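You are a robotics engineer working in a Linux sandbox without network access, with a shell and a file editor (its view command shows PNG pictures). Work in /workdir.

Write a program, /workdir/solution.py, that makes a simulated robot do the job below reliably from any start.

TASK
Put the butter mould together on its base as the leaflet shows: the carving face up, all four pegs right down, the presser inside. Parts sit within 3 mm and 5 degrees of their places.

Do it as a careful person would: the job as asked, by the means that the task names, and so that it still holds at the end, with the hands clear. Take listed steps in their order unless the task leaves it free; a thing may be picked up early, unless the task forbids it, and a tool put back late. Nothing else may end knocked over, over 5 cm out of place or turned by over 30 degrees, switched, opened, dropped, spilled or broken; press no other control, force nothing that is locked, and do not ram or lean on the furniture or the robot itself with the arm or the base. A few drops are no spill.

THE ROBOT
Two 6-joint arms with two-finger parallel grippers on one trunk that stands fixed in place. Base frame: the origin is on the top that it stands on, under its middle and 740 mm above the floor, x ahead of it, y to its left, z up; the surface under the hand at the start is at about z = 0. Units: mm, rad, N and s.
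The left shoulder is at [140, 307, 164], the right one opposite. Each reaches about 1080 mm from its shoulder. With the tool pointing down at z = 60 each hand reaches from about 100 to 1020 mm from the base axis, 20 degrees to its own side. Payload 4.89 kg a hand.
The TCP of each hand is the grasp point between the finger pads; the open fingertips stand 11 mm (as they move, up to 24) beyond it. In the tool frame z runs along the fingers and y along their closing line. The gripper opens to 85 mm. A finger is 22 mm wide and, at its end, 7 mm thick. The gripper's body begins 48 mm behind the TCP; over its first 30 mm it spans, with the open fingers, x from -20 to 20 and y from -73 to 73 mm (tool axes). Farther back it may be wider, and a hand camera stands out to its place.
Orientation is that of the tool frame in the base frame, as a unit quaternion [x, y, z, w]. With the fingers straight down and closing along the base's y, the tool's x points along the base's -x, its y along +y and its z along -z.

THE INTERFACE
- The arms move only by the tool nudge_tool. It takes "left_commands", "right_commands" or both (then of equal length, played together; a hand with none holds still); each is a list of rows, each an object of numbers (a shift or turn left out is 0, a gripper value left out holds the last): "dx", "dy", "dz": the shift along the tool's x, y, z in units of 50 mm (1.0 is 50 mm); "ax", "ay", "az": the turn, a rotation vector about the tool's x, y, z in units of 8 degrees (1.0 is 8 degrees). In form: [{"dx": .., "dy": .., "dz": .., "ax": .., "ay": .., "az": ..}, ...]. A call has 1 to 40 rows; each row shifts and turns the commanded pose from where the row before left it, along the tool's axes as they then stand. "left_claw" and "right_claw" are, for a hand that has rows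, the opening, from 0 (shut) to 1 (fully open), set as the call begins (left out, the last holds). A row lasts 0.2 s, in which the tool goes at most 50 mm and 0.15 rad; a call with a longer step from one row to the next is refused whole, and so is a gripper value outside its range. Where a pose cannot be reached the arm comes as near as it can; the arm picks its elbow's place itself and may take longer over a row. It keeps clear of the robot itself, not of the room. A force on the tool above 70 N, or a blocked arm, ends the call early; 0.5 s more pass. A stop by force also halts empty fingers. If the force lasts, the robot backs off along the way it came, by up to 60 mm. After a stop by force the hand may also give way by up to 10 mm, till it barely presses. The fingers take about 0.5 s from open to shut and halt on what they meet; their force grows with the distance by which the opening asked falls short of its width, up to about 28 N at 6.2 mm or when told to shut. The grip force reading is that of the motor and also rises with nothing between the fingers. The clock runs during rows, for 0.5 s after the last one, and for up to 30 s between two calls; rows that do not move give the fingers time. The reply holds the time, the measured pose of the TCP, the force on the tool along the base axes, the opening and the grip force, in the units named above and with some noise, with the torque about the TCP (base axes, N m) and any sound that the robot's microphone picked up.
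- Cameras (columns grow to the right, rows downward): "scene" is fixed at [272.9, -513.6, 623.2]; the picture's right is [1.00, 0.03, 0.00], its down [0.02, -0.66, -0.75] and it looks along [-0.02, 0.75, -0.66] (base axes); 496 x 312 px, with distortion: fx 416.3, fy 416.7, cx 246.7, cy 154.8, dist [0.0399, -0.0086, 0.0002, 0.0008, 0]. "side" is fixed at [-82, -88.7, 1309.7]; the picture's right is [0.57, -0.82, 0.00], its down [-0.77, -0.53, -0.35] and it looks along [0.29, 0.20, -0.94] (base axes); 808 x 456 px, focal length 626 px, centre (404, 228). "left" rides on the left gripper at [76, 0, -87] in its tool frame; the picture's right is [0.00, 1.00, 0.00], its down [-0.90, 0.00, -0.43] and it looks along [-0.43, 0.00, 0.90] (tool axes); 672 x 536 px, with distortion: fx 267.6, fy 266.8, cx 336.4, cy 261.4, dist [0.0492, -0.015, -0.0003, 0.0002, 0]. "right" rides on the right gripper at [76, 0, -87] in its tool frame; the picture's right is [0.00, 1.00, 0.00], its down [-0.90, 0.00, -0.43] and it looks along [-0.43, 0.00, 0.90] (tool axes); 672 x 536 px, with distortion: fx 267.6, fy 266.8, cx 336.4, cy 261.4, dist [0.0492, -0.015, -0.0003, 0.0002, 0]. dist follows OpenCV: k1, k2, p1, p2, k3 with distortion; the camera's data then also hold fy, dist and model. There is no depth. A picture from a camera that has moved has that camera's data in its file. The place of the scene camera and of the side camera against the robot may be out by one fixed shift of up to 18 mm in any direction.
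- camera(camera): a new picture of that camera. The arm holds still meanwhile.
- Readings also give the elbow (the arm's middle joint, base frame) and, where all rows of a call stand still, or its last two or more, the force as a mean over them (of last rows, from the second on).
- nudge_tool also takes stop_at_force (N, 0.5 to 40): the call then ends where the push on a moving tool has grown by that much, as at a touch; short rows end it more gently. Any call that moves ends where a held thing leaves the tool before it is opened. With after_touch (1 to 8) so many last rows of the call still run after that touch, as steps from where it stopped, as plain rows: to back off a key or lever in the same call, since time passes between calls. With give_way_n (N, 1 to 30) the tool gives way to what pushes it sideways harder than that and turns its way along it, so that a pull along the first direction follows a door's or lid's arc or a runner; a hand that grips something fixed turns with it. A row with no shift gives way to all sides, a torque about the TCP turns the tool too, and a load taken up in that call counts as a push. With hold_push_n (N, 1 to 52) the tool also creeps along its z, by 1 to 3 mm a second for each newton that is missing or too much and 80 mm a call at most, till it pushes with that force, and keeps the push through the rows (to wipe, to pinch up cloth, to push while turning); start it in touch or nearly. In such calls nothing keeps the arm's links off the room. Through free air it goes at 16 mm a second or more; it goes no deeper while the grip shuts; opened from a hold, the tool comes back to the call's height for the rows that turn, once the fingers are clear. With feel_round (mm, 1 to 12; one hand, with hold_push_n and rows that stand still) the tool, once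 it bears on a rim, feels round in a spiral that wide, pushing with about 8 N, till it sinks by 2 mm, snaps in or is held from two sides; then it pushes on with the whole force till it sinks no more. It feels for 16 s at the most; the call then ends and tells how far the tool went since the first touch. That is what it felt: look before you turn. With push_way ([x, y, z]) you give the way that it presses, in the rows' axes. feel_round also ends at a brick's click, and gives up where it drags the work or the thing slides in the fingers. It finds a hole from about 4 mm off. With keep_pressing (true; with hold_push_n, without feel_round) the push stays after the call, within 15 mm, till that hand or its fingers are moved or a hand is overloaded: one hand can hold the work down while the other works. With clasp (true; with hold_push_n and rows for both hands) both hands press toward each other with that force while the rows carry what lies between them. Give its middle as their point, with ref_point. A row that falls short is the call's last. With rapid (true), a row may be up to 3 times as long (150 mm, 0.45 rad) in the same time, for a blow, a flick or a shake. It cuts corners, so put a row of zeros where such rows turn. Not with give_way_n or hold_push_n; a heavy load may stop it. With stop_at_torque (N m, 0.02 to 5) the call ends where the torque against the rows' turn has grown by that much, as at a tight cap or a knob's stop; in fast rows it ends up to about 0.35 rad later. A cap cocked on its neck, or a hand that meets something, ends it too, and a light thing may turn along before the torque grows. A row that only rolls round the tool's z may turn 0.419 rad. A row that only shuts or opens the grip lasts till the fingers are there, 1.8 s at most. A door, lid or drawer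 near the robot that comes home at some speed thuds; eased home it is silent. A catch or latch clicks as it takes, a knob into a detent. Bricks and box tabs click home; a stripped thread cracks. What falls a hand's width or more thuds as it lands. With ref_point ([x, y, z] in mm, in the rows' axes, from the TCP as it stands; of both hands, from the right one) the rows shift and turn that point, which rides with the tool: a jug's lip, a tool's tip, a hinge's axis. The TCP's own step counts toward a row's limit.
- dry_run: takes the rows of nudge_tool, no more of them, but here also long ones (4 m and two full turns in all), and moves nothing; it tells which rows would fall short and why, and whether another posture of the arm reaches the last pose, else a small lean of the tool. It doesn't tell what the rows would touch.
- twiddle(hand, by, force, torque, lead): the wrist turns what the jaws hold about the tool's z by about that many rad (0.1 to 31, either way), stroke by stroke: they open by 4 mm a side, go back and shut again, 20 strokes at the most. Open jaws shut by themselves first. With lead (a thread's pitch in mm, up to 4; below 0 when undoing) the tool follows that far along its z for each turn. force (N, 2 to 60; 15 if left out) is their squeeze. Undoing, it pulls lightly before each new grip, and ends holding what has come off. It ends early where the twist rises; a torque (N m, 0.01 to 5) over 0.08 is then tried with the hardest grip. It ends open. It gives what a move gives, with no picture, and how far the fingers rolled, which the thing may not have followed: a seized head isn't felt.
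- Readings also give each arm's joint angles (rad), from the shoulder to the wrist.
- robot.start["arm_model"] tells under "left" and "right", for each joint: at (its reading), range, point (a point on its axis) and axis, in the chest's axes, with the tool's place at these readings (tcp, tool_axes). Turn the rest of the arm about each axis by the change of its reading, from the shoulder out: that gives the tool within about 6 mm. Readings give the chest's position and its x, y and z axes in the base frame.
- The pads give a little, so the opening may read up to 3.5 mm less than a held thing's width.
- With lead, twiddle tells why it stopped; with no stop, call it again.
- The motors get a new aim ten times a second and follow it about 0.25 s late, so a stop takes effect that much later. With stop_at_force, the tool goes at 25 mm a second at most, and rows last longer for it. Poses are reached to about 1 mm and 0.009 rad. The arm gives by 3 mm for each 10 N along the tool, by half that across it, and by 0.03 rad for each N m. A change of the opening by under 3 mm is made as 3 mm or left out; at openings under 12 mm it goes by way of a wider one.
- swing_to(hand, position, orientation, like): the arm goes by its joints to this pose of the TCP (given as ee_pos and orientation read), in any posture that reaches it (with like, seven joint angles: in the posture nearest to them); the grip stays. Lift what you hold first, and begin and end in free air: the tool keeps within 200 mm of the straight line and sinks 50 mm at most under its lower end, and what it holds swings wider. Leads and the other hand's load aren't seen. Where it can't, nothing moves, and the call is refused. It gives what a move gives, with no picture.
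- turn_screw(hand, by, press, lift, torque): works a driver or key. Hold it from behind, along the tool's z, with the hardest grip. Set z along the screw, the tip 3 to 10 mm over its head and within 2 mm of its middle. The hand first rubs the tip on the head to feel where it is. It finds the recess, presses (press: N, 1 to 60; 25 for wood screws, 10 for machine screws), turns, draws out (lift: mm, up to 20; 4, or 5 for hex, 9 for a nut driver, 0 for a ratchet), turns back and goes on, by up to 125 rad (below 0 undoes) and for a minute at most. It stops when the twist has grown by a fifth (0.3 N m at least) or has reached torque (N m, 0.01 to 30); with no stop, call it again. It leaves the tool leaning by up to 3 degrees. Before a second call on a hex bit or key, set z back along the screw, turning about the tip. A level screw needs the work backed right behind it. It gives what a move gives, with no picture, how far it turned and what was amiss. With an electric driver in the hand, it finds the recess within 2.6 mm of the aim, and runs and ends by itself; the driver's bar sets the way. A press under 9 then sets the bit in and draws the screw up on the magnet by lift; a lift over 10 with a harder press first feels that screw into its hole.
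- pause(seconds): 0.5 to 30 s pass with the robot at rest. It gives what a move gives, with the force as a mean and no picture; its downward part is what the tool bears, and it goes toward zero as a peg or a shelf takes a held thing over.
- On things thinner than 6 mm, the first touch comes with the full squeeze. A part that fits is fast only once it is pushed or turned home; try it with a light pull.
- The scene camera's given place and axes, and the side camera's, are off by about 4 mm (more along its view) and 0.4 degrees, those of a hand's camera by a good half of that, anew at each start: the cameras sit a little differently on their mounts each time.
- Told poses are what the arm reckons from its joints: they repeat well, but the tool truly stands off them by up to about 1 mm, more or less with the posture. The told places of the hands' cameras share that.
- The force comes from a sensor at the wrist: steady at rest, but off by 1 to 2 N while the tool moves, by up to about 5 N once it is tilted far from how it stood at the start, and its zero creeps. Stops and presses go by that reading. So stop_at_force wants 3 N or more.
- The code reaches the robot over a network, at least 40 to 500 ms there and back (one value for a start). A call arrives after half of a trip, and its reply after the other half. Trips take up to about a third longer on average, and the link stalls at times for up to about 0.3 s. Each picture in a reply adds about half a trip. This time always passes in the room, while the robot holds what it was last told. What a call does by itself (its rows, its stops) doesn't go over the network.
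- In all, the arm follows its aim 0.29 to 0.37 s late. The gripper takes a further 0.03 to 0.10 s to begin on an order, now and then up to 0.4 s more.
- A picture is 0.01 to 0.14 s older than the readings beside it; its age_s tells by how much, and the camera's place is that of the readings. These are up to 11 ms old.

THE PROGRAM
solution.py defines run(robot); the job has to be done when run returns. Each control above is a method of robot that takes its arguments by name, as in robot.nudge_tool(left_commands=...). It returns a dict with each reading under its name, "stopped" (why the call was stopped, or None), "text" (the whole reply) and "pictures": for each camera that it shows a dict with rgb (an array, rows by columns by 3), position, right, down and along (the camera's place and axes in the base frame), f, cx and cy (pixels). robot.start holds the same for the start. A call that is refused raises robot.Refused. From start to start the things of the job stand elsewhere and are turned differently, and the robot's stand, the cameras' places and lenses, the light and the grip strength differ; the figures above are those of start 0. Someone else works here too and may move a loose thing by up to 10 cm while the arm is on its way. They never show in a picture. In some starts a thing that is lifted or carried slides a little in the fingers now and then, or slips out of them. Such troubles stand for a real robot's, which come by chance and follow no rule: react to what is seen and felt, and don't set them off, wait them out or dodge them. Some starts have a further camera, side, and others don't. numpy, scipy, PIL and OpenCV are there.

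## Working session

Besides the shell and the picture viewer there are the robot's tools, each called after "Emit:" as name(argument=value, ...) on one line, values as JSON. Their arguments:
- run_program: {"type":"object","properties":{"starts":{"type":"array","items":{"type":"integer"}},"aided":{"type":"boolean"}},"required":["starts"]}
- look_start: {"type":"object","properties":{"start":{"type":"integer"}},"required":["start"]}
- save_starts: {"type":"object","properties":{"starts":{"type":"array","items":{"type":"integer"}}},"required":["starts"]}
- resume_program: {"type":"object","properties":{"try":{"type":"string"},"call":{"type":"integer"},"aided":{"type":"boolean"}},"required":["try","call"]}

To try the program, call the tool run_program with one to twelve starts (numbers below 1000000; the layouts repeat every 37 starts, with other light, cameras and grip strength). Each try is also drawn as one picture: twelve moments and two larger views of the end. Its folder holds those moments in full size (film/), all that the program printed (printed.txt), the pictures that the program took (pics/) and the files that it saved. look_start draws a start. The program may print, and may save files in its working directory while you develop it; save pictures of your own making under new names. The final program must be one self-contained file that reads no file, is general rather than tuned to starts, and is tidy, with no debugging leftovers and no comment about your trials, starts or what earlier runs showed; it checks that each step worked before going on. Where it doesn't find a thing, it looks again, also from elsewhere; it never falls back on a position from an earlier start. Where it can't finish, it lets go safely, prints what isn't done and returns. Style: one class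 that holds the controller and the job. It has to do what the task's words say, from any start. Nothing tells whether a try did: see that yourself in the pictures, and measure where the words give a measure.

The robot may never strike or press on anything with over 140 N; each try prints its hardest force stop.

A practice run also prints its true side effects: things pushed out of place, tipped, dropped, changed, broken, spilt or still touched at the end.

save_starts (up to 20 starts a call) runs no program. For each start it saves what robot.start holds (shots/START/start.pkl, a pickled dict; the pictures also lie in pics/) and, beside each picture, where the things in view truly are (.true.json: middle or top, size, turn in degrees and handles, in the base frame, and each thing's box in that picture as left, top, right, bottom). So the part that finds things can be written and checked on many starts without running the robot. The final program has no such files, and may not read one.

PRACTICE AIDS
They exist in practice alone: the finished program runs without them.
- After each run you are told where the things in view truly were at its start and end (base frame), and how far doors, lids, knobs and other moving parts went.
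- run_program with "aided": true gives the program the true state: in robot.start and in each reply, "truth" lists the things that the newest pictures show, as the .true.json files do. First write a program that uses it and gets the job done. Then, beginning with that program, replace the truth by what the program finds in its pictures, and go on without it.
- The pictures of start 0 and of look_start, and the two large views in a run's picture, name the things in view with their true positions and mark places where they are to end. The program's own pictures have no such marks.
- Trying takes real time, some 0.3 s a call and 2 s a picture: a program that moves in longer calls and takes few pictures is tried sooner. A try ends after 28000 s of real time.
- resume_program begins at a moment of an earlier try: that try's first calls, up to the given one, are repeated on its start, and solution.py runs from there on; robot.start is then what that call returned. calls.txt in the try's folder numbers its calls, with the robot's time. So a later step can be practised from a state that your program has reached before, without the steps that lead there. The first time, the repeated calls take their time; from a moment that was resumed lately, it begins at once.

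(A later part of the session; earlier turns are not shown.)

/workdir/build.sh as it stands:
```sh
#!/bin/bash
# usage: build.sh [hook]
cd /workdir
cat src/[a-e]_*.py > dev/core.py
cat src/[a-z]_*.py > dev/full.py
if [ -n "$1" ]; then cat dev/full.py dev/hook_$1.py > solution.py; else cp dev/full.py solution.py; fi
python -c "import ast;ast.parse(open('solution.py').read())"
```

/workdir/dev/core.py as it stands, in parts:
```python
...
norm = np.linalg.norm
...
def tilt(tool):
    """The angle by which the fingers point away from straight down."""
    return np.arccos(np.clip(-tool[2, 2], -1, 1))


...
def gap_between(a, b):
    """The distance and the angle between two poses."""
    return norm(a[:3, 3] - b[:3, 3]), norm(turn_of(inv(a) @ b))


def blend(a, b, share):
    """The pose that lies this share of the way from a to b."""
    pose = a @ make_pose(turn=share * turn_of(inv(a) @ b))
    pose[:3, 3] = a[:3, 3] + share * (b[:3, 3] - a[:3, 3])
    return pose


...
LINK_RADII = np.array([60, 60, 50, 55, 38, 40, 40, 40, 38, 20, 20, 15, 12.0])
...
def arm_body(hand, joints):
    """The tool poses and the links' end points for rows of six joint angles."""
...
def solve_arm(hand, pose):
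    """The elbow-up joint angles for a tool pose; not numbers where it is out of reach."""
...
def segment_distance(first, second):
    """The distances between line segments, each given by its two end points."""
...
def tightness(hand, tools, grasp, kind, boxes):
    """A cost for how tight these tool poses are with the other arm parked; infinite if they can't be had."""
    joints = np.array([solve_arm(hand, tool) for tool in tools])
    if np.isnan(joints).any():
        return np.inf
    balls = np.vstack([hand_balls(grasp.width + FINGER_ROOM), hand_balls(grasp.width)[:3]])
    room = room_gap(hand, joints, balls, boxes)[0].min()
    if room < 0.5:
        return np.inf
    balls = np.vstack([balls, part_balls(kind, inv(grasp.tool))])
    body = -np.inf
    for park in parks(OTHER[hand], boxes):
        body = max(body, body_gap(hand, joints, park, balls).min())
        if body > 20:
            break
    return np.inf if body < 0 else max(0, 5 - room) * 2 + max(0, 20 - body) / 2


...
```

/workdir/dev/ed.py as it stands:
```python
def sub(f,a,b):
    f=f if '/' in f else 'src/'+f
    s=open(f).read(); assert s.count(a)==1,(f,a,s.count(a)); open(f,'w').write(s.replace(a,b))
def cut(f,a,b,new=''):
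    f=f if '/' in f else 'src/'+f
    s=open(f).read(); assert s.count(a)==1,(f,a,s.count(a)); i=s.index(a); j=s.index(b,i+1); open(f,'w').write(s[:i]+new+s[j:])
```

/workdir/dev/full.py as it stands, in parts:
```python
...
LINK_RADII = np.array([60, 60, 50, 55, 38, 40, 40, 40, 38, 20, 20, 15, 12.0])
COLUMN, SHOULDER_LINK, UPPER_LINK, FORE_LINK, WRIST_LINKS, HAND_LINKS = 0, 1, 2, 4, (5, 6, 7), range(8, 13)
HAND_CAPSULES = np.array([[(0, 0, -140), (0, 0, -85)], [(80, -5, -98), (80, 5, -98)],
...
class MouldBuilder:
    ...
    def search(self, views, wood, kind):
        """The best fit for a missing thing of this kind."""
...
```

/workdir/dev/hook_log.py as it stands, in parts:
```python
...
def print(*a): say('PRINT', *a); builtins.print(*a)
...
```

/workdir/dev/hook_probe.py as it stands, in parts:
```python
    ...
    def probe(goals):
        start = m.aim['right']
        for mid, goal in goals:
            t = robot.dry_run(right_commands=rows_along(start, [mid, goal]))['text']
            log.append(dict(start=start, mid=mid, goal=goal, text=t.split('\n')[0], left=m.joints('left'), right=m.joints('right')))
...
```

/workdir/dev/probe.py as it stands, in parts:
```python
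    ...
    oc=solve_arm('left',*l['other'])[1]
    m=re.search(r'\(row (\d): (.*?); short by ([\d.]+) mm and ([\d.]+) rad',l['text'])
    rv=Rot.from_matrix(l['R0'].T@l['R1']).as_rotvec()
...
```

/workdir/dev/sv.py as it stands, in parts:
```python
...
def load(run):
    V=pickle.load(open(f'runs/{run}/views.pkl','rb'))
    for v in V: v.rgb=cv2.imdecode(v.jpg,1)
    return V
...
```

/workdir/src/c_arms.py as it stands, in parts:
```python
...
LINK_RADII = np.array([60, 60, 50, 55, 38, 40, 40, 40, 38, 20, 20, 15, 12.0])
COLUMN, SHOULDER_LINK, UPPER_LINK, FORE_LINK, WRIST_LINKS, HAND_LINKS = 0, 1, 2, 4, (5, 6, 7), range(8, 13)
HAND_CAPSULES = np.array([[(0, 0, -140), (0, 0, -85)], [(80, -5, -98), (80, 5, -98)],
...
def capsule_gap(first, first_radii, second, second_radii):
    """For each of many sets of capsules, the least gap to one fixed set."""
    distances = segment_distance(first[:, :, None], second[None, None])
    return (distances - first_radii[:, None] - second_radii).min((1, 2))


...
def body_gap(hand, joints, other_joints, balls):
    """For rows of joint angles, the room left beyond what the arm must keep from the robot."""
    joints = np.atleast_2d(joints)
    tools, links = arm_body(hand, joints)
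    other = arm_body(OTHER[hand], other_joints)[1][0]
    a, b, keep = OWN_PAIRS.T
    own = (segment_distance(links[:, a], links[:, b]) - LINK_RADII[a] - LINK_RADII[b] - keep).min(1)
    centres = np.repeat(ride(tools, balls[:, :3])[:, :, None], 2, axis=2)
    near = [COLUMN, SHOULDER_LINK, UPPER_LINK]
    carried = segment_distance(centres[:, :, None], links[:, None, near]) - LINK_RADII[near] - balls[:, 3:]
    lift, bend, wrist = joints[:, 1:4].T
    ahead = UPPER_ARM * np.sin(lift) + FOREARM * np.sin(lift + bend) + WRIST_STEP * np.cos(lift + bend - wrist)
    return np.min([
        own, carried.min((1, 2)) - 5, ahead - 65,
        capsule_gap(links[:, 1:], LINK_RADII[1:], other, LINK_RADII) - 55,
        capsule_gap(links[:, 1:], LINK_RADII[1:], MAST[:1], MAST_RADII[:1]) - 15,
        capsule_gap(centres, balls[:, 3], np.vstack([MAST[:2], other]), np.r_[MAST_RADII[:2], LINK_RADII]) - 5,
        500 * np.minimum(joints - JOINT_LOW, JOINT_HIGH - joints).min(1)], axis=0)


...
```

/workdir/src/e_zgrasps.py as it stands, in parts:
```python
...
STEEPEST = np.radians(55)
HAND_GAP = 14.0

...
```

Emit:
run_program(starts=[17], aided=true)

```text
start 17: the program ran to its end; ended at 113 s after 434 calls; force stops 0; side effects: none; picture: runs/021_start17/film.png
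truly, at the start (base frame, mm): mould base middle [328.0, 154.0, 13.0], turned 173.0 degrees; carved plate middle [171.0, 302.0, 7.0], turned -26.0 degrees; end board middle [110.0, -42.0, 28.0], turned -10.0 degrees; side board middle [99.0, 208.0, 28.0], turned 4.0 degrees; end board middle [185.0, 113.0, 28.0], turned 91.0 degrees; side board middle [339.0, 364.0, 28.0], turned 170.0 degrees; corner peg middle [405.0, 11.0, 49.0], turned -108.0 degrees; corner peg middle [389.0, -37.0, 49.0], turned -108.0 degrees; corner peg middle [374.0, -85.0, 49.0], turned -108.0 degrees; corner peg middle [358.0, -132.0, 49.0], turned -108.0 degrees; butter presser middle [234.0, -165.0, 42.0], turned -84.0 degrees; buttermilk basin middle [600.0, -310.0, 43.0], turned -90.0 degrees; leaflet middle [587.0, 101.0, 133.0], turned -87.0 degrees; peg block middle [381.0, -61.0, 18.0], turned -108.0 degrees; butter paddle middle [480.0, 624.0, 7.0], turned 93.0 degrees
truly, at the end (base frame, mm): mould base middle [328.0, 154.0, 13.0], turned 173.0 degrees; carved plate middle [171.0, 302.0, 7.0], turned -26.0 degrees; end board middle [110.0, -42.0, 28.0], turned -10.0 degrees; side board middle [99.0, 208.0, 28.0], turned 4.0 degrees; end board middle [185.0, 113.0, 28.0], turned 91.0 degrees; side board middle [339.0, 364.0, 28.0], turned 170.0 degrees; corner peg middle [405.0, 11.0, 49.0], turned -108.0 degrees; corner peg middle [389.0, -37.0, 49.0], turned -108.0 degrees; corner peg middle [374.0, -85.0, 49.0], turned -108.0 degrees; corner peg middle [358.0, -132.0, 49.0], turned -108.0 degrees; butter presser middle [234.0, -165.0, 42.0], turned -84.0 degrees; peg block middle [381.0, -61.0, 18.0], turned -108.0 degrees; leaflet middle [587.0, 101.0, 133.0], turned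 -87.0 degrees; buttermilk basin middle [600.0, -310.0, 43.0], turned -90.0 degrees
```

```bash
cd /workdir && cat > dev/t23.py <<'E'
import sys; sys.path[:0]=['.','dev']
from core import *
import pickle,re,collections
np.set_printoptions(suppress=True,precision=1,linewidth=200)
L=pickle.load(open('runs/021_start17/probe.pkl','rb'))
print(collections.Counter(re.sub(r'[\d.]+','#',l['text'])[:90] for l in L))
B=collections.defaultdict(list);OK=collections.defaultdict(lambda:999)
def G(l,T):
    j=solve_arm('right',T)
    if np.isnan(j).any(): return None
    A=arm_body('left',l['left'])[1][0]; R=arm_body('right',j)[1][0]
    return segment_distance(A[:,None],R[None])-LINK_RADII[:,None]-LINK_RADII
for i,l in enumerate(L):
    m=re.search(r'\(row (\d): (.*?); short by ([\d.]+) mm and ([\d.]+) rad',l['text']); Ln=gap_between(l['mid'],l['goal'])[0]; end=1
    if m:
        if m[1]=='1': continue
        end=1-float(m[3])/Ln
        D=G(l,blend(l['mid'],l['goal'],end))
        if 'other arm' in m[2] and D is not None:
            k=np.unravel_index(D.argmin(),D.shape); B[i//70,int(k[0]),int(k[1])].append(round(D.min()))
    for t in np.arange(0,end-0.02,0.04):
        D=G(l,blend(l['mid'],l['goal'],t))
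        if D is not None:
            for k in zip(*np.where(D<60)): OK[int(k[0]),int(k[1])]=min(OK[k],round(D[k]))
for k in sorted(B): print(k,sorted(B[k]))
print(dict(sorted(OK.items())))
E
python dev/t23.py
```

```text
Counter({'right hand would fall short: row # (row #: the arm would meet the other arm; short by # mm': 197, 'every row is in reach': 174, 'right hand would fall short: row # (row #: joint # at its end (# is at the shoulder); shor': 27, "right hand would fall short: row # (row #: the arm would meet the robot's body; short by #": 19, 'right hand would fall short: row #, # (row #: joint # at its end (# is at the shoulder); s': 3})
(0, 1, 7) [6, 7, 7, 8, 10, 18, 18, 28]
(0, 1, 8) [17, 17, 17, 22, 28, 29, 35, 42]
(0, 1, 9) [-4, -2, -1, 3, 4, 6]
(0, 1, 10) [3, 7, 9, 12, 14, 17, 22]
(0, 1, 11) [4, 6, 9, 12, 19, 28]
(0, 1, 12) [-6, 7, 8, 18, 23, 34]
(0, 2, 6) [-1, 0, 18, 19, 28, 32, 46]
(0, 2, 7) [4, 9, 22]
(0, 2, 8) [17, 19]
(0, 2, 9) [23, 25]
(0, 2, 10) [18, 28, 41]
(0, 2, 11) [10]
(0, 2, 12) [40]
(1, 0, 7) [22]
(1, 0, 11) [24]
(1, 1, 7) [15, 20, 26]
(1, 1, 8) [28]
(1, 1, 9) [6, 10, 16, 17, 25]
(1, 1, 10) [-1, 16, 18, 22]
(1, 1, 11) [17]
(1, 1, 12) [10, 43]
(1, 2, 6) [-7, -6, -6, -5, -1, 0, 0, 0, 2, 4, 4, 5, 9, 9, 9, 13, 36, 39, 53]
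(1, 2, 7) [-1, 3, 6, 6, 8, 14, 21, 23, 28, 48, 49, 50, 53, 56]
(1, 2, 8) [33]
(1, 2, 9) [-4, 7, 13, 25, 35, 40]
(1, 2, 10) [-4]
(1, 2, 12) [32, 41]
(2, 0, 12) [23]
(2, 1, 6) [9, 13]
(2, 1, 7) [7, 15, 18, 23]
(2, 1, 9) [7, 8, 11, 20, 21]
(2, 1, 10) [9, 13, 19, 20, 25]
(2, 1, 11) [-2, 2]
(2, 1, 12) [0, 1, 23, 25]
(2, 2, 9) [-4]
(3, 0, 6) [23]
(3, 0, 7) [34]
(3, 0, 9) [18, 22]
(3, 0, 10) [35]
(3, 0, 11) [3, 12]
(3, 0, 12) [28]
(3, 1, 9) [8, 12, 18, 22, 24, 28]
(3, 1, 10) [0, 27]
(3, 1, 11) [6, 10]
(3, 2, 6) [-11, -2, 3, 4, 7, 7, 9, 26, 42]
(3, 2, 7) [-1, 2, 2, 3, 3, 6, 6, 8, 13, 30, 33, 37, 40]
(3, 2, 9) [-4, -1, 33, 34]
(3, 2, 10) [1]
(3, 2, 12) [40]
(3, 3, 7) [26, 27, 28, 29, 29, 29]
{(np.int64(0), np.int64(6)): 36, (np.int64(0), np.int64(7)): 39, (np.int64(0), np.int64(8)): 45, (np.int64(0), np.int64(9)): 24, (np.int64(0), np.int64(10)): 19, (np.int64(0), np.int64(11)): 18, (np.int64(0), np.int64(12)): 25, (np.int64(1), np.int64(5)): 49, (np.int64(1), np.int64(6)): 22, (np.int64(1), np.int64(7)): 15, (np.int64(1), np.int64(8)): 17, (np.int64(1), np.int64(9)): 9, (np.int64(1), np.int64(10)): 13, (np.int64(1), np.int64(11)): 5, (np.int64(1), np.int64(12)): 9, (np.int64(2), np.int64(5)): 31, (np.int64(2), np.int64(6)): -1, (np.int64(2), np.int64(7)): 3, (np.int64(2), np.int64(8)): 21, (np.int64(2), np.int64(9)): 0, (np.int64(2), np.int64(10)): 16, (np.int64(2), np.int64(11)): 10, (np.int64(2), np.int64(12)): 18, (np.int64(3), np.int64(5)): 53, (np.int64(3), np.int64(6)): 46, (np.int64(3), np.int64(7)): 38, (np.int64(4), np.int64(7)): 58, (np.int64(7), np.int64(7)): 44, (np.int64(7), np.int64(8)): 38, (np.int64(7), np.int64(9)): -24, (np.int64(7), np.int64(10)): 6, (np.int64(7), np.int64(11)): 8, (np.int64(7), np.int64(12)): 24, (np.int64(8), np.int64(7)): 15, (np.int64(8),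 np.int64(8)): -11, (np.int64(8), np.int64(9)): -43, (np.int64(8), np.int64(10)): -45, (np.int64(8), np.int64(11)): -42, (np.int64(8), np.int64(12)): -27, (np.int64(9), np.int64(6)): 36, (np.int64(9), np.int64(7)): -16, (np.int64(9), np.int64(8)): -14, (np.int64(9), np.int64(9)): -38, (np.int64(9), np.int64(10)): -38, (np.int64(9), np.int64(11)): -35, (np.int64(9), np.int64(12)): -21, (np.int64(10), np.int64(7)): 25, (np.int64(10), np.int64(8)): -12, (np.int64(10), np.int64(9)): -32, (np.int64(10), np.int64(10)): -35, (np.int64(10), np.int64(11)): -34, (np.int64(10), np.int64(12)): -31, (np.int64(11), np.int64(7)): 20, (np.int64(11), np.int64(8)): -27, (np.int64(11), np.int64(9)): -5, (np.int64(11), np.int64(10)): -34, (np.int64(11), np.int64(11)): -30, (np.int64(11), np.int64(12)): -27, (np.int64(12), np.int64(7)): 25, (np.int64(12), np.int64(8)): -28, (np.int64(12), np.int64(9)): 16, (np.int64(12), np.int64(10)): -30, (np.int64(12), np.int64(11)): -27, (np.int64(12), np.int64(12)): -24}
```

```bash
cd /workdir && cat >> dev/t23.py <<'E'
print()
rows=[]
for i,l in enumerate(L[:280]):
    m=re.search(r'\(row (\d): (.*?); short by ([\d.]+) mm and ([\d.]+) rad',l['text']); Ln=gap_between(l['mid'],l['goal'])[0]
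    if m and m[1]=='2' and 'other' in m[2]:
        T=blend(l['mid'],l['goal'],1-float(m[3])/Ln); D=G(l,T)
        if D is None: continue
        a,b=np.unravel_index(D.argmin(),D.shape)
        if a in(2,3) or D.min()>26:
            A=arm_body('left',l['left'])[1][0]; R=arm_body('right',solve_arm('right',T))[1][0]
            s=np.linspace(0,1,41)[:,None]; P=A[a,0]+s*(A[a,1]-A[a,0]); Q=R[b,0]+s*(R[b,1]-R[b,0])
            d=norm(P[:,None]-Q,axis=2); p,q=np.unravel_index(d.argmin(),d.shape)
            side=(A[1,1]-A[1,0])/120; up=(A[2,1]-A[2,0])/400; v=Q[q]-P[p]
            rows.append((i//70,int(a),int(b),round(D.min()),float(p/40),float(q/40),round(v@side),round(v@np.cross(side,up)),round(T[2,3]),round(np.degrees(tilt(T)))))
for r in sorted(rows,key=lambda r:(r[1],r[2],r[3])): print(*r)
E
python dev/t23.py | sed -n '/^$/,$p' | column -c 200
```

```text
bash: column: command not found
```

```bash
cd /workdir && python dev/t23.py | sed -n '/^$/,$p' | paste - - - 
```

```text
	3 0 7 34 1.0 0.925 14 76 150 40	3 0 10 35 0.475 1.0 -19 108 30 0
3 0 12 28 0.8 0.875 -20 94 150 40	0 1 7 28 1.0 0.0 109 -11 30 40	0 1 8 28 1.0 0.65 107 64 60 0
1 1 8 28 1.0 0.65 105 66 60 0	0 1 8 29 1.0 0.65 103 72 60 0	0 1 8 35 1.0 1.0 96 -75 150 0
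0 1 8 42 1.0 1.0 119 -2 150 0	3 1 9 28 0.75 1.0 1 104 60 0	3 1 10 27 1.0 0.0 17 104 60 23
0 1 11 28 1.0 1.0 49 83 150 0	0 1 12 34 1.0 0.45 91 -2 220 40	1 1 12 43 1.0 0.0 80 46 220 40
3 2 6 -11 0.475 1.0 -71 35 150 40	1 2 6 -7 0.65 1.0 -33 76 150 0	1 2 6 -6 0.65 1.0 -62 57 150 0
1 2 6 -6 0.65 1.0 8 84 150 0	1 2 6 -5 0.65 1.0 8 85 150 0	3 2 6 -2 0.55 1.0 -86 18 150 23
0 2 6 -1 0.675 1.0 44 77 220 40	1 2 6 -1 0.625 1.0 23 86 150 23	0 2 6 0 0.7 1.0 -7 89 220 40
1 2 6 0 0.575 1.0 -82 37 150 23	1 2 6 0 0.425 1.0 3 90 60 0	1 2 6 0 0.35 1.0 -67 60 60 23
1 2 6 2 0.425 1.0 52 76 60 0	3 2 6 3 0.35 1.0 -35 86 30 0	1 2 6 4 0.425 1.0 -16 92 60 0
1 2 6 4 0.425 1.0 3 94 60 0	3 2 6 4 0.35 1.0 -49 79 30 0	1 2 6 5 0.35 1.0 19 93 30 0
3 2 6 7 0.35 1.0 -25 94 30 0	3 2 6 7 0.425 1.0 -38 89 60 0	1 2 6 9 0.35 1.0 -63 76 30 0
1 2 6 9 0.3 1.0 -54 84 30 23	1 2 6 9 0.25 1.0 -64 76 60 40	3 2 6 9 0.25 1.0 -71 69 60 40
1 2 6 13 0.35 1.0 47 92 30 0	0 2 6 18 0.275 1.0 101 37 30 23	0 2 6 19 0.275 0.55 103 -37 60 23
3 2 6 26 0.625 1.0 -108 42 150 0	0 2 6 28 0.725 0.45 109 -46 220 23	0 2 6 32 0.6 1.0 122 0 150 0
1 2 6 36 0.875 1.0 -2 126 220 0	1 2 6 39 0.825 0.325 110 68 220 0	3 2 6 42 0.875 1.0 -29 129 220 0
0 2 6 46 0.775 1.0 136 3 220 0	1 2 6 53 0.875 0.0 127 65 220 40	1 2 7 -1 0.7 0.0 48 75 150 0
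3 2 7 -1 0.725 0.0 16 88 150 0	3 2 7 2 0.65 0.0 42 82 150 23	3 2 7 2 0.475 0.0 -9 91 60 0
1 2 7 3 0.55 0.0 4 93 150 40	3 2 7 3 0.475 0.0 -5 93 60 0	3 2 7 3 0.475 0.0 2 93 60 0
0 2 7 4 0.375 0.0 91 24 60 23	1 2 7 6 0.475 0.0 61 75 60 0	1 2 7 6 0.475 0.0 63 73 60 0
3 2 7 6 0.4 0.0 -12 96 30 0	3 2 7 6 0.325 0.0 -65 71 30 23	1 2 7 8 0.35 0.0 39 89 30 23
3 2 7 8 0.4 0.0 27 95 30 0	0 2 7 9 0.325 0.0 69 71 30 23	3 2 7 13 0.75 0.0 45 93 220 40
1 2 7 14 0.325 0.0 86 59 30 23	1 2 7 21 0.45 0.0 104 39 60 0	0 2 7 22 0.275 0.0 112 3 30 23
1 2 7 23 0.7 0.0 98 57 150 0	1 2 7 28 0.3 0.025 109 45 30 23	3 2 7 30 0.275 0.0 37 114 30 40
3 2 7 33 0.875 0.0 -7 123 220 23	3 2 7 37 0.875 0.0 -63 110 220 23	3 2 7 40 0.925 0.0 -10 129 220 0
1 2 7 48 0.925 0.0 66 122 220 0	1 2 7 49 0.925 0.0 63 124 220 0	1 2 7 50 0.925 0.0 72 120 220 0
1 2 7 53 0.925 0.0 90 111 220 0	1 2 7 56 0.9 0.0 124 77 220 0	0 2 8 17 0.35 1.0 103 -18 220 0
0 2 8 19 0.35 1.0 104 -25 220 0	1 2 8 33 0.25 1.0 10 121 150 23	1 2 9 -4 0.5 0.55 44 49 220 23
2 2 9 -4 0.35 0.0 -19 -63 220 0	3 2 9 -4 0.5 1.0 -28 60 220 23	3 2 9 -1 0.525 1.0 -26 64 220 40
1 2 9 7 0.525 1.0 41 65 220 40	1 2 9 13 0.35 1.0 -24 79 150 23	0 2 9 23 0.225 0.0 91 16 150 0
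0 2 9 25 0.2 1.0 94 -15 150 0	1 2 9 25 0.45 0.0 72 63 220 0	3 2 9 33 0.475 1.0 1 103 220 0
3 2 9 34 0.475 1.0 -3 104 220 0	1 2 9 35 0.475 1.0 21 103 220 0	1 2 9 40 0.475 1.0 26 107 220 0
1 2 10 -4 0.3 1.0 -27 60 220 40	3 2 10 1 0.325 0.0 -27 66 220 40	0 2 10 18 0.325 1.0 85 25 220 0
0 2 10 28 0.3 1.0 94 28 220 40	0 2 10 41 0.3 1.0 111 3 220 23	0 2 11 10 0.2 1.0 74 -10 220 40
1 2 12 32 0.2 0.0 16 93 220 40	0 2 12 40 0.2 0.95 53 87 220 40	3 2 12 40 0.225 0.85 -8 102 220 40
1 2 12 41 0.225 0.5 22 101 220 40	3 3 7 26 0.1 0.0 1 106 220 0	3 3 7 27 0.1 0.0 1 107 220 0
3 3 7 28 0.0 0.0 -42 99 220 0	3 3 7 29 0.0 0.0 -38 102 220 0	3 3 7 29 0.0 0.0 -43 98 220 0
3 3 7 29 0.0 0.0 -32 104 220 0		
```

```bash
cd /workdir && cat > dev/t24.py <<'E'
import sys; sys.path[:0]=['.','dev']
from core import *
import pickle,re
from scipy.optimize import differential_evolution
np.set_printoptions(suppress=True,precision=0,linewidth=200)
L=pickle.load(open('runs/021_start17/probe.pkl','rb')); A=[];R=[]
for i,l in enumerate(L[:280]):
    m=re.search(r'\(row (\d): (.*?); short by ([\d.]+) mm and ([\d.]+) rad',l['text']); Ln=gap_between(l['mid'],l['goal'])[0]
    if m and m[1]=='2' and 'other' in m[2]:
        j=solve_arm('right',blend(l['mid'],l['goal'],1-float(m[3])/Ln))
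        if not np.isnan(j).any(): A.append(arm_body('left',l['left'])[1][0]); R.append(arm_body('right',j)[1][0])
A=np.array(A);R=np.array(R); side=(A[:,1,1]-A[:,1,0])/120; up=(A[:,2,1]-A[:,2,0])/400
def gaps(p):
    a=A[:,:4].copy(); a[:,3,1]+=p[4]*side+p[5]*up; a[:,1,1]+=p[6]*side+p[7]*up
    return (segment_distance(a[:,:,None],R[:,None])-LINK_RADII[:4,None]-LINK_RADII-p[:4,None]).min((1,2))
def cost(p): g=gaps(p); return 4*max(g.max(),0)-g.mean()+0.02*np.abs(p[4:]).sum()
for bounds in ([(0,80)]*4+[(0,0)]*4,[(0,80)]*4+[(-60,60)]*4):
    r=differential_evolution(cost,bounds,seed=1,maxiter=60,popsize=10,polish=False); g=gaps(r.x); print(r.x,np.percentile(g,[0,10,50,90,100]))
for p in ([40]*4+[0]*4,[40,40,40,60,0,0,0,0],[38,44,38,72,0,0,0,0]): print(np.percentile(gaps(np.array(p,float)),[0,10,50,90,99,100]))
E
python dev/t24.py
```

```text
[34. 21. 51. 62.  0.  0.  0.  0.] [-62. -49. -23. -10.  -0.]
[44. 23. 42. 48. 28.  5. 13. 24.] [-53. -41. -21.  -6.  -0.]
[-51. -41. -25.  -5.  13.  16.]
[-51. -41. -27.  -9.   2.   4.]
[-50. -42. -29. -12.   2.   3.]
```

```bash
cd /workdir && python - <<'E'
import sys; sys.path[:0]=['dev']
from ed import *
sub('c_arms.py',"capsule_gap(links[:, 1:], LINK_RADII[1:], other, LINK_RADII) - 55,","capsule_gap(links[:, 1:], GUARD_RADII[1:], other, GUARD_RADII),")
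sub('c_arms.py',"COLUMN, SHOULDER_LINK,","GUARD_RADII = LINK_RADII + [20, 20, 22, 44, 20, 20, 20, 20, 20, 20, 20, 20, 20]\nCOLUMN, SHOULDER_LINK,")
sub('e_zgrasps.py',"HAND_GAP = 14.0","HAND_GAP = 8.0")
E
./build.sh log; python dev/t9.py 2 27 > /tmp/t9a.txt & python dev/t9.py 23 29 11; wait; cat /tmp/t9a.txt
```

```text
plate 944 end board 928 side board 1198 peg 1104 presser 372 0.4582633972167969
plate 944 end board 928 side board 1198 peg 1104 presser 372 0.45505714416503906Traceback (most recent call last):
  File "<stdin>", line 4, in <module>
  File "/workdir/dev/ed.py", line 3, in sub
    s=open(f).read(); assert s.count(a)==1,(f,a,s.count(a)); open(f,'w').write(s.replace(a,b))
                             ^^^^^^^^^^^^^
AssertionError: ('src/c_arms.py', 'COLUMN, SHOULDER_LINK,', 4)
Traceback (most recent call last):
  File "/workdir/dev/t9.py", line 16, in <module>
    b=best_take(kind,th.pose,J,boxes,lambda h,g,j,l:best_leave(h,kind,g,j,free,boxes,l))
  File "/workdir/dev/core.py", line 925, in best_take
    cost += effort(joints[hand], start) + awkwardness(hand, kind, pose, grasp, boxes)
                                          ~~~~~~~~~~~^^^^^^^^^^^^^^^^^^^^^^^^^^^^^^^^
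  File "/workdir/dev/core.py", line 894, in awkwardness
    return tightness(hand, reach_path(pose @ grasp.tool) + lift_path(kind, pose, grasp)[1:], grasp, kind, boxes)
  File "/workdir/dev/core.py", line 883, in tightness
    body = max(body, body_gap(hand, joints, park, balls).min())
                     ~~~~~~~~^^^^^^^^^^^^^^^^^^^^^^^^^^^
  File "/workdir/dev/core.py", line 428, in body_gap
    capsule_gap(links[:, 1:], GUARD_RADII[1:], other, GUARD_RADII),
                              ^^^^^^^^^^^
NameError: name 'GUARD_RADII' is not defined. Did you mean: 'MAST_RADII'?
Traceback (most recent call last):
  File "/workdir/dev/t9.py", line 16, in <module>
    b=best_take(kind,th.pose,J,boxes,lambda h,g,j,l:best_leave(h,kind,g,j,free,boxes,l))
  File "/workdir/dev/core.py", line 925, in best_take
    cost += effort(joints[hand], start) + awkwardness(hand, kind, pose, grasp, boxes)
                                          ~~~~~~~~~~~^^^^^^^^^^^^^^^^^^^^^^^^^^^^^^^^
  File "/workdir/dev/core.py", line 894, in awkwardness
    return tightness(hand, reach_path(pose @ grasp.tool) + lift_path(kind, pose, grasp)[1:], grasp, kind, boxes)
  File "/workdir/dev/core.py", line 883, in tightness
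    body = max(body, body_gap(hand, joints, park, balls).min())
                     ~~~~~~~~^^^^^^^^^^^^^^^^^^^^^^^^^^^
  File "/workdir/dev/core.py", line 428, in body_gap
    capsule_gap(links[:, 1:], GUARD_RADII[1:], other, GUARD_RADII),
                              ^^^^^^^^^^^
NameError: name 'GUARD_RADII' is not defined. Did you mean: 'MAST_RADII'?
```

Emit:
run_program(starts=[2,7,15,22,23,27], aided=true)

```text
start 2: the program ran to its end; ended at 0 s after 0 calls; force stops 0; side effects: none; picture: runs/022_start2/film.png
truly, at the start (base frame, mm): mould base middle [164.0, 2.0, 13.0], turned -101.0 degrees; carved plate middle [93.0, 287.0, 7.0], turned 170.0 degrees; end board middle [316.0, -2.0, 28.0], turned 147.0 degrees; side board middle [370.0, 94.0, 28.0], turned -170.0 degrees; end board middle [414.0, -166.0, 28.0], turned 96.0 degrees; side board middle [317.0, 238.0, 28.0], turned -115.0 degrees; corner peg middle [358.0, -129.0, 49.0], turned -95.0 degrees; corner peg middle [354.0, -178.0, 49.0], turned -95.0 degrees; corner peg middle [350.0, -228.0, 49.0], turned -95.0 degrees; corner peg middle [346.0, -278.0, 49.0], turned -95.0 degrees; butter presser middle [85.0, -247.0, 42.0], turned 13.0 degrees; buttermilk basin middle [600.0, -460.0, 43.0], turned -90.0 degrees; leaflet middle [592.0, 44.0, 133.0], turned -92.0 degrees; chicory canister middle [640.0, -780.0, 67.0], turned -82.0 degrees; cocoa canister middle [640.0, -905.0, 57.0], turned -96.0 degrees
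truly, at the end (base frame, mm): mould base middle [164.0, 2.0, 13.0], turned -101.0 degrees; carved plate middle [93.0, 287.0, 7.0], turned 170.0 degrees; end board middle [316.0, -2.0, 28.0], turned 147.0 degrees; side board middle [370.0, 94.0, 28.0], turned -170.0 degrees; end board middle [414.0, -166.0, 28.0], turned 96.0 degrees; side board middle [317.0, 238.0, 28.0], turned -115.0 degrees; corner peg middle [358.0, -129.0, 49.0], turned -95.0 degrees; corner peg middle [354.0, -178.0, 49.0], turned -95.0 degrees; corner peg middle [350.0, -228.0, 49.0], turned -95.0 degrees; corner peg middle [346.0, -278.0, 49.0], turned -95.0 degrees; butter presser middle [85.0, -247.0, 42.0], turned 13.0 degrees; buttermilk basin middle [600.0, -460.0, 43.0], turned -90.0 degrees; leaflet middle [592.0, 44.0, 133.0], turned -92.0 degrees; chicory canister middle [640.0, -780.0, 67.0], turned -82.0 degrees; cocoa canister middle [640.0, -905.0, 57.0], turned -96.0 degrees
I),
                              ^^^^^^^^^^^
NameError: name 'GUARD_RADII' is not defined. Did you mean: 'MAST_RADII'?

start 7: the program ran to its end; ended at 0 s after 0 calls; force stops 0; side effects: none; picture: runs/022_start7/film.png
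truly, at the start (base frame, mm): mould base middle [298.0, 0.0, 13.0], turned -91.0 degrees; carved plate middle [89.0, 217.0, 7.0], turned 111.0 degrees; end board middle [84.0, -125.0, 28.0], turned 2.0 degrees; side board middle [327.0, 225.0, 28.0], turned -94.0 degrees; end board middle [139.0, 28.0, 28.0], turned -107.0 degrees; side board middle [480.0, 148.0, 28.0], turned 104.0 degrees; corner peg middle [360.0, -167.0, 49.0], turned -78.0 degrees; corner peg middle [371.0, -216.0, 49.0], turned -78.0 degrees; corner peg middle [382.0, -265.0, 49.0], turned -78.0 degrees; corner peg middle [392.0, -314.0, 49.0], turned -78.0 degrees; butter presser middle [200.0, -404.0, 42.0], turned -106.0 degrees; leaflet middle [660.0, 89.0, 133.0], turned -89.0 degrees; peg block middle [376.0, -240.0, 18.0], turned -78.0 degrees; buttermilk basin middle [650.0, -510.0, 43.0], turned -90.0 degrees; chicory canister middle [690.0, -830.0, 67.0], turned -82.0 degrees
truly, at the end (base frame, mm): mould base middle [298.0, 0.0, 13.0], turned -91.0 degrees; carved plate middle [89.0, 217.0, 7.0], turned 111.0 degrees; end board middle [84.0, -125.0, 28.0], turned 2.0 degrees; side board middle [327.0, 225.0, 28.0], turned -94.0 degrees; end board middle [139.0, 28.0, 28.0], turned -107.0 degrees; side board middle [480.0, 148.0, 28.0], turned 104.0 degrees; corner peg middle [360.0, -167.0, 49.0], turned -78.0 degrees; corner peg middle [371.0, -216.0, 49.0], turned -78.0 degrees; corner peg middle [382.0, -265.0, 49.0], turned -78.0 degrees; corner peg middle [392.0, -314.0, 49.0], turned -78.0 degrees; butter presser middle [200.0, -404.0, 42.0], turned -106.0 degrees; leaflet middle [660.0, 89.0, 133.0], turned -89.0 degrees; peg block middle [376.0, -240.0, 18.0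], turned -78.0 degrees; buttermilk basin middle [650.0, -510.0, 43.0], turned -90.0 degrees; chicory canister middle [690.0, -830.0, 67.0], turned -82.0 degrees
I),
                              ^^^^^^^^^^^
NameError: name 'GUARD_RADII' is not defined. Did you mean: 'MAST_RADII'?

start 15: the program ran to its end; ended at 0 s after 0 calls; force stops 0; side effects: none; picture: runs/022_start15/film.png
truly, at the start (base frame, mm): mould base middle [188.0, -32.0, 13.0], turned -176.0 degrees; carved plate middle [169.0, 254.0, 7.0], turned 117.0 degrees; end board middle [405.0, -381.0, 28.0], turned -26.0 degrees; side board middle [293.0, 94.0, 28.0], turned -20.0 degrees; end board middle [445.0, -87.0, 28.0], turned 134.0 degrees; side board middle [336.0, 188.0, 28.0], turned -170.0 degrees; corner peg middle [282.0, -182.0, 49.0], turned -79.0 degrees; corner peg middle [291.0, -231.0, 49.0], turned -79.0 degrees; corner peg middle [300.0, -281.0, 49.0], turned -79.0 degrees; corner peg middle [310.0, -330.0, 49.0], turned -79.0 degrees; butter presser middle [230.0, -436.0, 42.0], turned 136.0 degrees; leaflet middle [612.0, -89.0, 133.0], turned -86.0 degrees; buttermilk basin middle [650.0, -510.0, 43.0], turned -90.0 degrees; peg block middle [296.0, -256.0, 18.0], turned -79.0 degrees
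truly, at the end (base frame, mm): mould base middle [188.0, -32.0, 13.0], turned -176.0 degrees; carved plate middle [169.0, 254.0, 7.0], turned 117.0 degrees; end board middle [405.0, -381.0, 28.0], turned -26.0 degrees; side board middle [293.0, 94.0, 28.0], turned -20.0 degrees; end board middle [445.0, -87.0, 28.0], turned 134.0 degrees; side board middle [336.0, 188.0, 28.0], turned -170.0 degrees; corner peg middle [282.0, -182.0, 49.0], turned -79.0 degrees; corner peg middle [291.0, -231.0, 49.0], turned -79.0 degrees; corner peg middle [300.0, -281.0, 49.0], turned -79.0 degrees; corner peg middle [310.0, -330.0, 49.0], turned -79.0 degrees; butter presser middle [230.0, -436.0, 42.0], turned 136.0 degrees; leaflet middle [612.0, -89.0, 133.0], turned -86.0 degrees; buttermilk basin middle [650.0, -510.0, 43.0], turned -90.0 degrees; peg block middle [296.0, -256.0, 18.0], turned -79.0 degrees
I),
                              ^^^^^^^^^^^
NameError: name 'GUARD_RADII' is not defined. Did you mean: 'MAST_RADII'?

start 22: the program ran to its end; ended at 0 s after 0 calls; force stops 0; side effects: none; picture: runs/022_start22/film.png
truly, at the start (base frame, mm): mould base middle [299.0, 71.0, 13.0], turned -87.0 degrees; carved plate middle [112.0, 17.0, 7.0], turned -108.0 degrees; end board middle [341.0, -121.0, 28.0], turned -101.0 degrees; side board middle [135.0, 251.0, 28.0], turned -97.0 degrees; end board middle [459.0, 49.0, 28.0], turned 22.0 degrees; side board middle [428.0, 236.0, 28.0], turned 69.0 degrees; corner peg middle [452.0, -39.0, 49.0], turned -101.0 degrees; corner peg middle [443.0, -88.0, 49.0], turned -101.0 degrees; corner peg middle [433.0, -137.0, 49.0], turned -101.0 degrees; corner peg middle [423.0, -186.0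, 49.0], turned -101.0 degrees; butter presser middle [206.0, -365.0, 42.0], turned 5.0 degrees; leaflet middle [659.0, 65.0, 133.0], turned -88.0 degrees; buttermilk basin middle [650.0, -410.0, 43.0], turned -90.0 degrees; peg block middle [438.0, -113.0, 18.0], turned -101.0 degrees; chicory canister middle [690.0, -730.0, 67.0], turned -82.0 degrees
truly, at the end (base frame, mm): mould base middle [299.0, 71.0, 13.0], turned -87.0 degrees; carved plate middle [112.0, 17.0, 7.0], turned -108.0 degrees; end board middle [341.0, -121.0, 28.0], turned -101.0 degrees; side board middle [135.0, 251.0, 28.0], turned -97.0 degrees; end board middle [459.0, 49.0, 28.0], turned 22.0 degrees; side board middle [428.0, 236.0, 28.0], turned 69.0 degrees; corner peg middle [452.0, -39.0, 49.0], turned -101.0 degrees; corner peg middle [443.0, -88.0, 49.0], turned -101.0 degrees; corner peg middle [433.0, -137.0, 49.0], turned -101.0 degrees; corner peg middle [423.0, -186.0, 49.0], turned -101.0 degrees; butter presser middle [206.0, -365.0, 42.0], turned 5.0 degrees; leaflet middle [659.0, 65.0, 133.0], turned -88.0 degrees; buttermilk basin middle [650.0, -410.0, 43.0], turned -90.0 degrees; peg block middle [438.0, -113.0, 18.0], turned -101.0 degrees; chicory canister middle [690.0, -730.0, 67.0], turned -82.0 degrees
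I),
                              ^^^^^^^^^^^
NameError: name 'GUARD_RADII' is not defined. Did you mean: 'MAST_RADII'?

start 23: the program ran to its end; ended at 0 s after 0 calls; force stops 0; side effects: none; picture: runs/022_start23/film.png
truly, at the start (base frame, mm): mould base middle [342.0, 94.0, 13.0], turned 168.0 degrees; carved plate middle [142.0, 29.0, 7.0], turned 163.0 degrees; end board middle [300.0, -34.0, 28.0], turned 9.0 degrees; side board middle [144.0, 293.0, 28.0], turned 43.0 degrees; end board middle [483.0, -195.0, 28.0], turned 105.0 degrees; side board middle [273.0, 435.0, 28.0], turned -7.0 degrees; corner peg middle [407.0, -52.0, 49.0], turned -96.0 degrees; corner peg middle [401.0, -102.0, 49.0], turned -96.0 degrees; corner peg middle [396.0, -151.0, 49.0], turned -96.0 degrees; corner peg middle [391.0, -201.0, 49.0], turned -96.0 degrees; butter presser middle [213.0, -332.0, 42.0], turned 176.0 degrees; buttermilk basin middle [650.0, -410.0, 43.0], turned -90.0 degrees; leaflet middle [641.0, 164.0, 133.0], turned -86.0 degrees; chicory canister middle [690.0, -730.0, 67.0], turned -82.0 degrees; peg block middle [399.0, -126.0, 18.0], turned -96.0 degrees
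truly, at the end (base frame, mm): mould base middle [342.0, 94.0, 13.0], turned 168.0 degrees; carved plate middle [142.0, 29.0, 7.0], turned 163.0 degrees; end board middle [300.0, -34.0, 28.0], turned 9.0 degrees; side board middle [144.0, 293.0, 28.0], turned 43.0 degrees; end board middle [483.0, -195.0, 28.0], turned 105.0 degrees; side board middle [273.0, 435.0, 28.0], turned -7.0 degrees; corner peg middle [407.0, -52.0, 49.0], turned -96.0 degrees; corner peg middle [401.0, -102.0, 49.0], turned -96.0 degrees; corner peg middle [396.0, -151.0, 49.0], turned -96.0 degrees; corner peg middle [391.0, -201.0, 49.0], turned -96.0 degrees; butter presser middle [213.0, -332.0, 42.0], turned 176.0 degrees; buttermilk basin middle [650.0, -410.0, 43.0], turned -90.0 degrees; leaflet middle [641.0, 164.0, 133.0], turned -86.0 degrees; chicory canister middle [690.0, -730.0, 67.0], turned -82.0 degrees; peg block middle [399.0, -126.0, 18.0], turned -96.0 degrees
I),
                              ^^^^^^^^^^^
NameError: name 'GUARD_RADII' is not defined. Did you mean: 'MAST_RADII'?

start 27: the program ran to its end; ended at 0 s after 0 calls; force stops 0; side effects: none; picture: runs/022_start27/film.png
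truly, at the start (base frame, mm): mould base middle [228.0, 108.0, 13.0], turned -68.0 degrees; carved plate middle [168.0, 303.0, 7.0], turned -141.0 degrees; end board middle [417.0, 157.0, 28.0], turned 115.0 degrees; side board middle [318.0, 291.0, 28.0], turned 35.0 degrees; end board middle [167.0, -72.0, 28.0], turned -158.0 degrees; side board middle [279.0, 518.0, 28.0], turned -25.0 degrees; corner peg middle [435.0, 25.0, 49.0], turned -96.0 degrees; corner peg middle [430.0, -24.0, 49.0], turned -96.0 degrees; corner peg middle [424.0, -74.0, 49.0], turned -96.0 degrees; corner peg middle [419.0, -124.0, 49.0], turned -96.0 degrees; butter presser middle [182.0, -197.0, 42.0], turned 0.0 degrees; leaflet middle [630.0, 130.0, 133.0], turned -87.0 degrees; buttermilk basin middle [650.0, -310.0, 43.0], turned -90.0 degrees; peg block middle [427.0, -49.0, 18.0], turned -96.0 degrees
truly, at the end (base frame, mm): mould base middle [228.0, 108.0, 13.0], turned -68.0 degrees; carved plate middle [168.0, 303.0, 7.0], turned -141.0 degrees; end board middle [417.0, 157.0, 28.0], turned 115.0 degrees; side board middle [318.0, 291.0, 28.0], turned 35.0 degrees; end board middle [167.0, -72.0, 28.0], turned -158.0 degrees; side board middle [279.0, 518.0, 28.0], turned -25.0 degrees; corner peg middle [435.0, 25.0, 49.0], turned -96.0 degrees; corner peg middle [430.0, -24.0, 49.0], turned -96.0 degrees; corner peg middle [424.0, -74.0, 49.0], turned -96.0 degrees; corner peg middle [419.0, -124.0, 49.0], turned -96.0 degrees; butter presser middle [182.0, -197.0, 42.0], turned 0.0 degrees; leaflet middle [630.0, 130.0, 133.0], turned -87.0 degrees; buttermilk basin middle [650.0, -310.0, 43.0], turned -90.0 degrees; peg block middle [427.0, -49.0, 18.0],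 turned -96.0 degrees
I),
                              ^^^^^^^^^^^
NameError: name 'GUARD_RADII' is not defined. Did you mean: 'MAST_RADII'?
```

```bash
cd /workdir && python - <<'E'
import sys; sys.path[:0]=['dev']
from ed import *
sub('c_arms.py',"COLUMN, SHOULDER_LINK, UPPER_LINK, FORE_LINK,","GUARD_RADII = LINK_RADII + [20, 20, 22, 44, 20, 20, 20, 20, 20, 20, 20, 20, 20]\nCOLUMN, SHOULDER_LINK, UPPER_LINK, FORE_LINK,")
sub('e_zgrasps.py',"HAND_GAP = 14.0","HAND_GAP = 8.0")
E
cat > dev/lint.py <<'E'
import ast,builtins,symtable,sys,re
src=open(sys.argv[1]).read(); top=symtable.symtable(src,'x','exec')
defined={s.get_name() for s in top.get_symbols() if s.is_assigned() or s.is_imported()}|set(dir(builtins))
def walk(t):
    for s in t.get_symbols():
        if s.is_referenced() and (s.is_global() or t is top) and s.get_name() not in defined: print('UNDEFINED',s.get_name(),'in',t.get_name())
    for c in t.get_children(): walk(c)
walk(top)
tree=ast.parse(src)
cls=[n for n in tree.body if isinstance(n,ast.ClassDef)][0]
meth={f.name for f in cls.body if isinstance(f,ast.FunctionDef)}
attrs={n.attr for n in ast.walk(cls) if isinstance(n,ast.Attribute) and isinstance(n.value,ast.Name) and n.value.id=='self' and isinstance(n.ctx,ast.Store)}
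for n in ast.walk(cls):
    if isinstance(n,ast.Attribute) and isinstance(n.value,ast.Name) and n.value.id=='self' and n.attr not in meth|attrs: print('NO ATTR',n.attr)
for name in sorted(defined-set(dir(builtins))|meth):
    if len(re.findall(r'\b'+name+r'\b',src))<2 and name not in('run','__init__'): print('unused',name)
for i,l in enumerate(src.split('\n')):
    if len(l)>120: print('long',i+1,end='; ')
print()
E
echo 'python dev/lint.py dev/full.py' >> build.sh
./build.sh log; python dev/t9.py 2 27 > /tmp/t9a.txt & python dev/t9.py 23 29 11; wait; cat /tmp/t9a.txt
```

```text
unused LEANING
unused yaw_of
long 661; long 712; long 1291; long 1452; long 1521; long 1540; 
plate 944 end board 928 side board 1198 peg 1104 presser 372 0.42885684967041016
23 l l l r[sid c5 w16 p30] l[sid c5 w16 p0] r r r r l 17.4
29 r[pla c14 w59 p15] r r l r r r r r[peg c0 w15 p15] l 47.8
11 l l r[end c3 w16 p0] l l r r r l[peg c0 w15 p15] l[pre c0 w32 p15] 24.0
plate 944 end board 928 side board 1198 peg 1104 presser 372 0.43427252769470215
2 r[pla c14 w59 p15] l l l l r r r r l 19.6
27 r[pla c21 w59 p30] l l l l r r r r l 27.4
```

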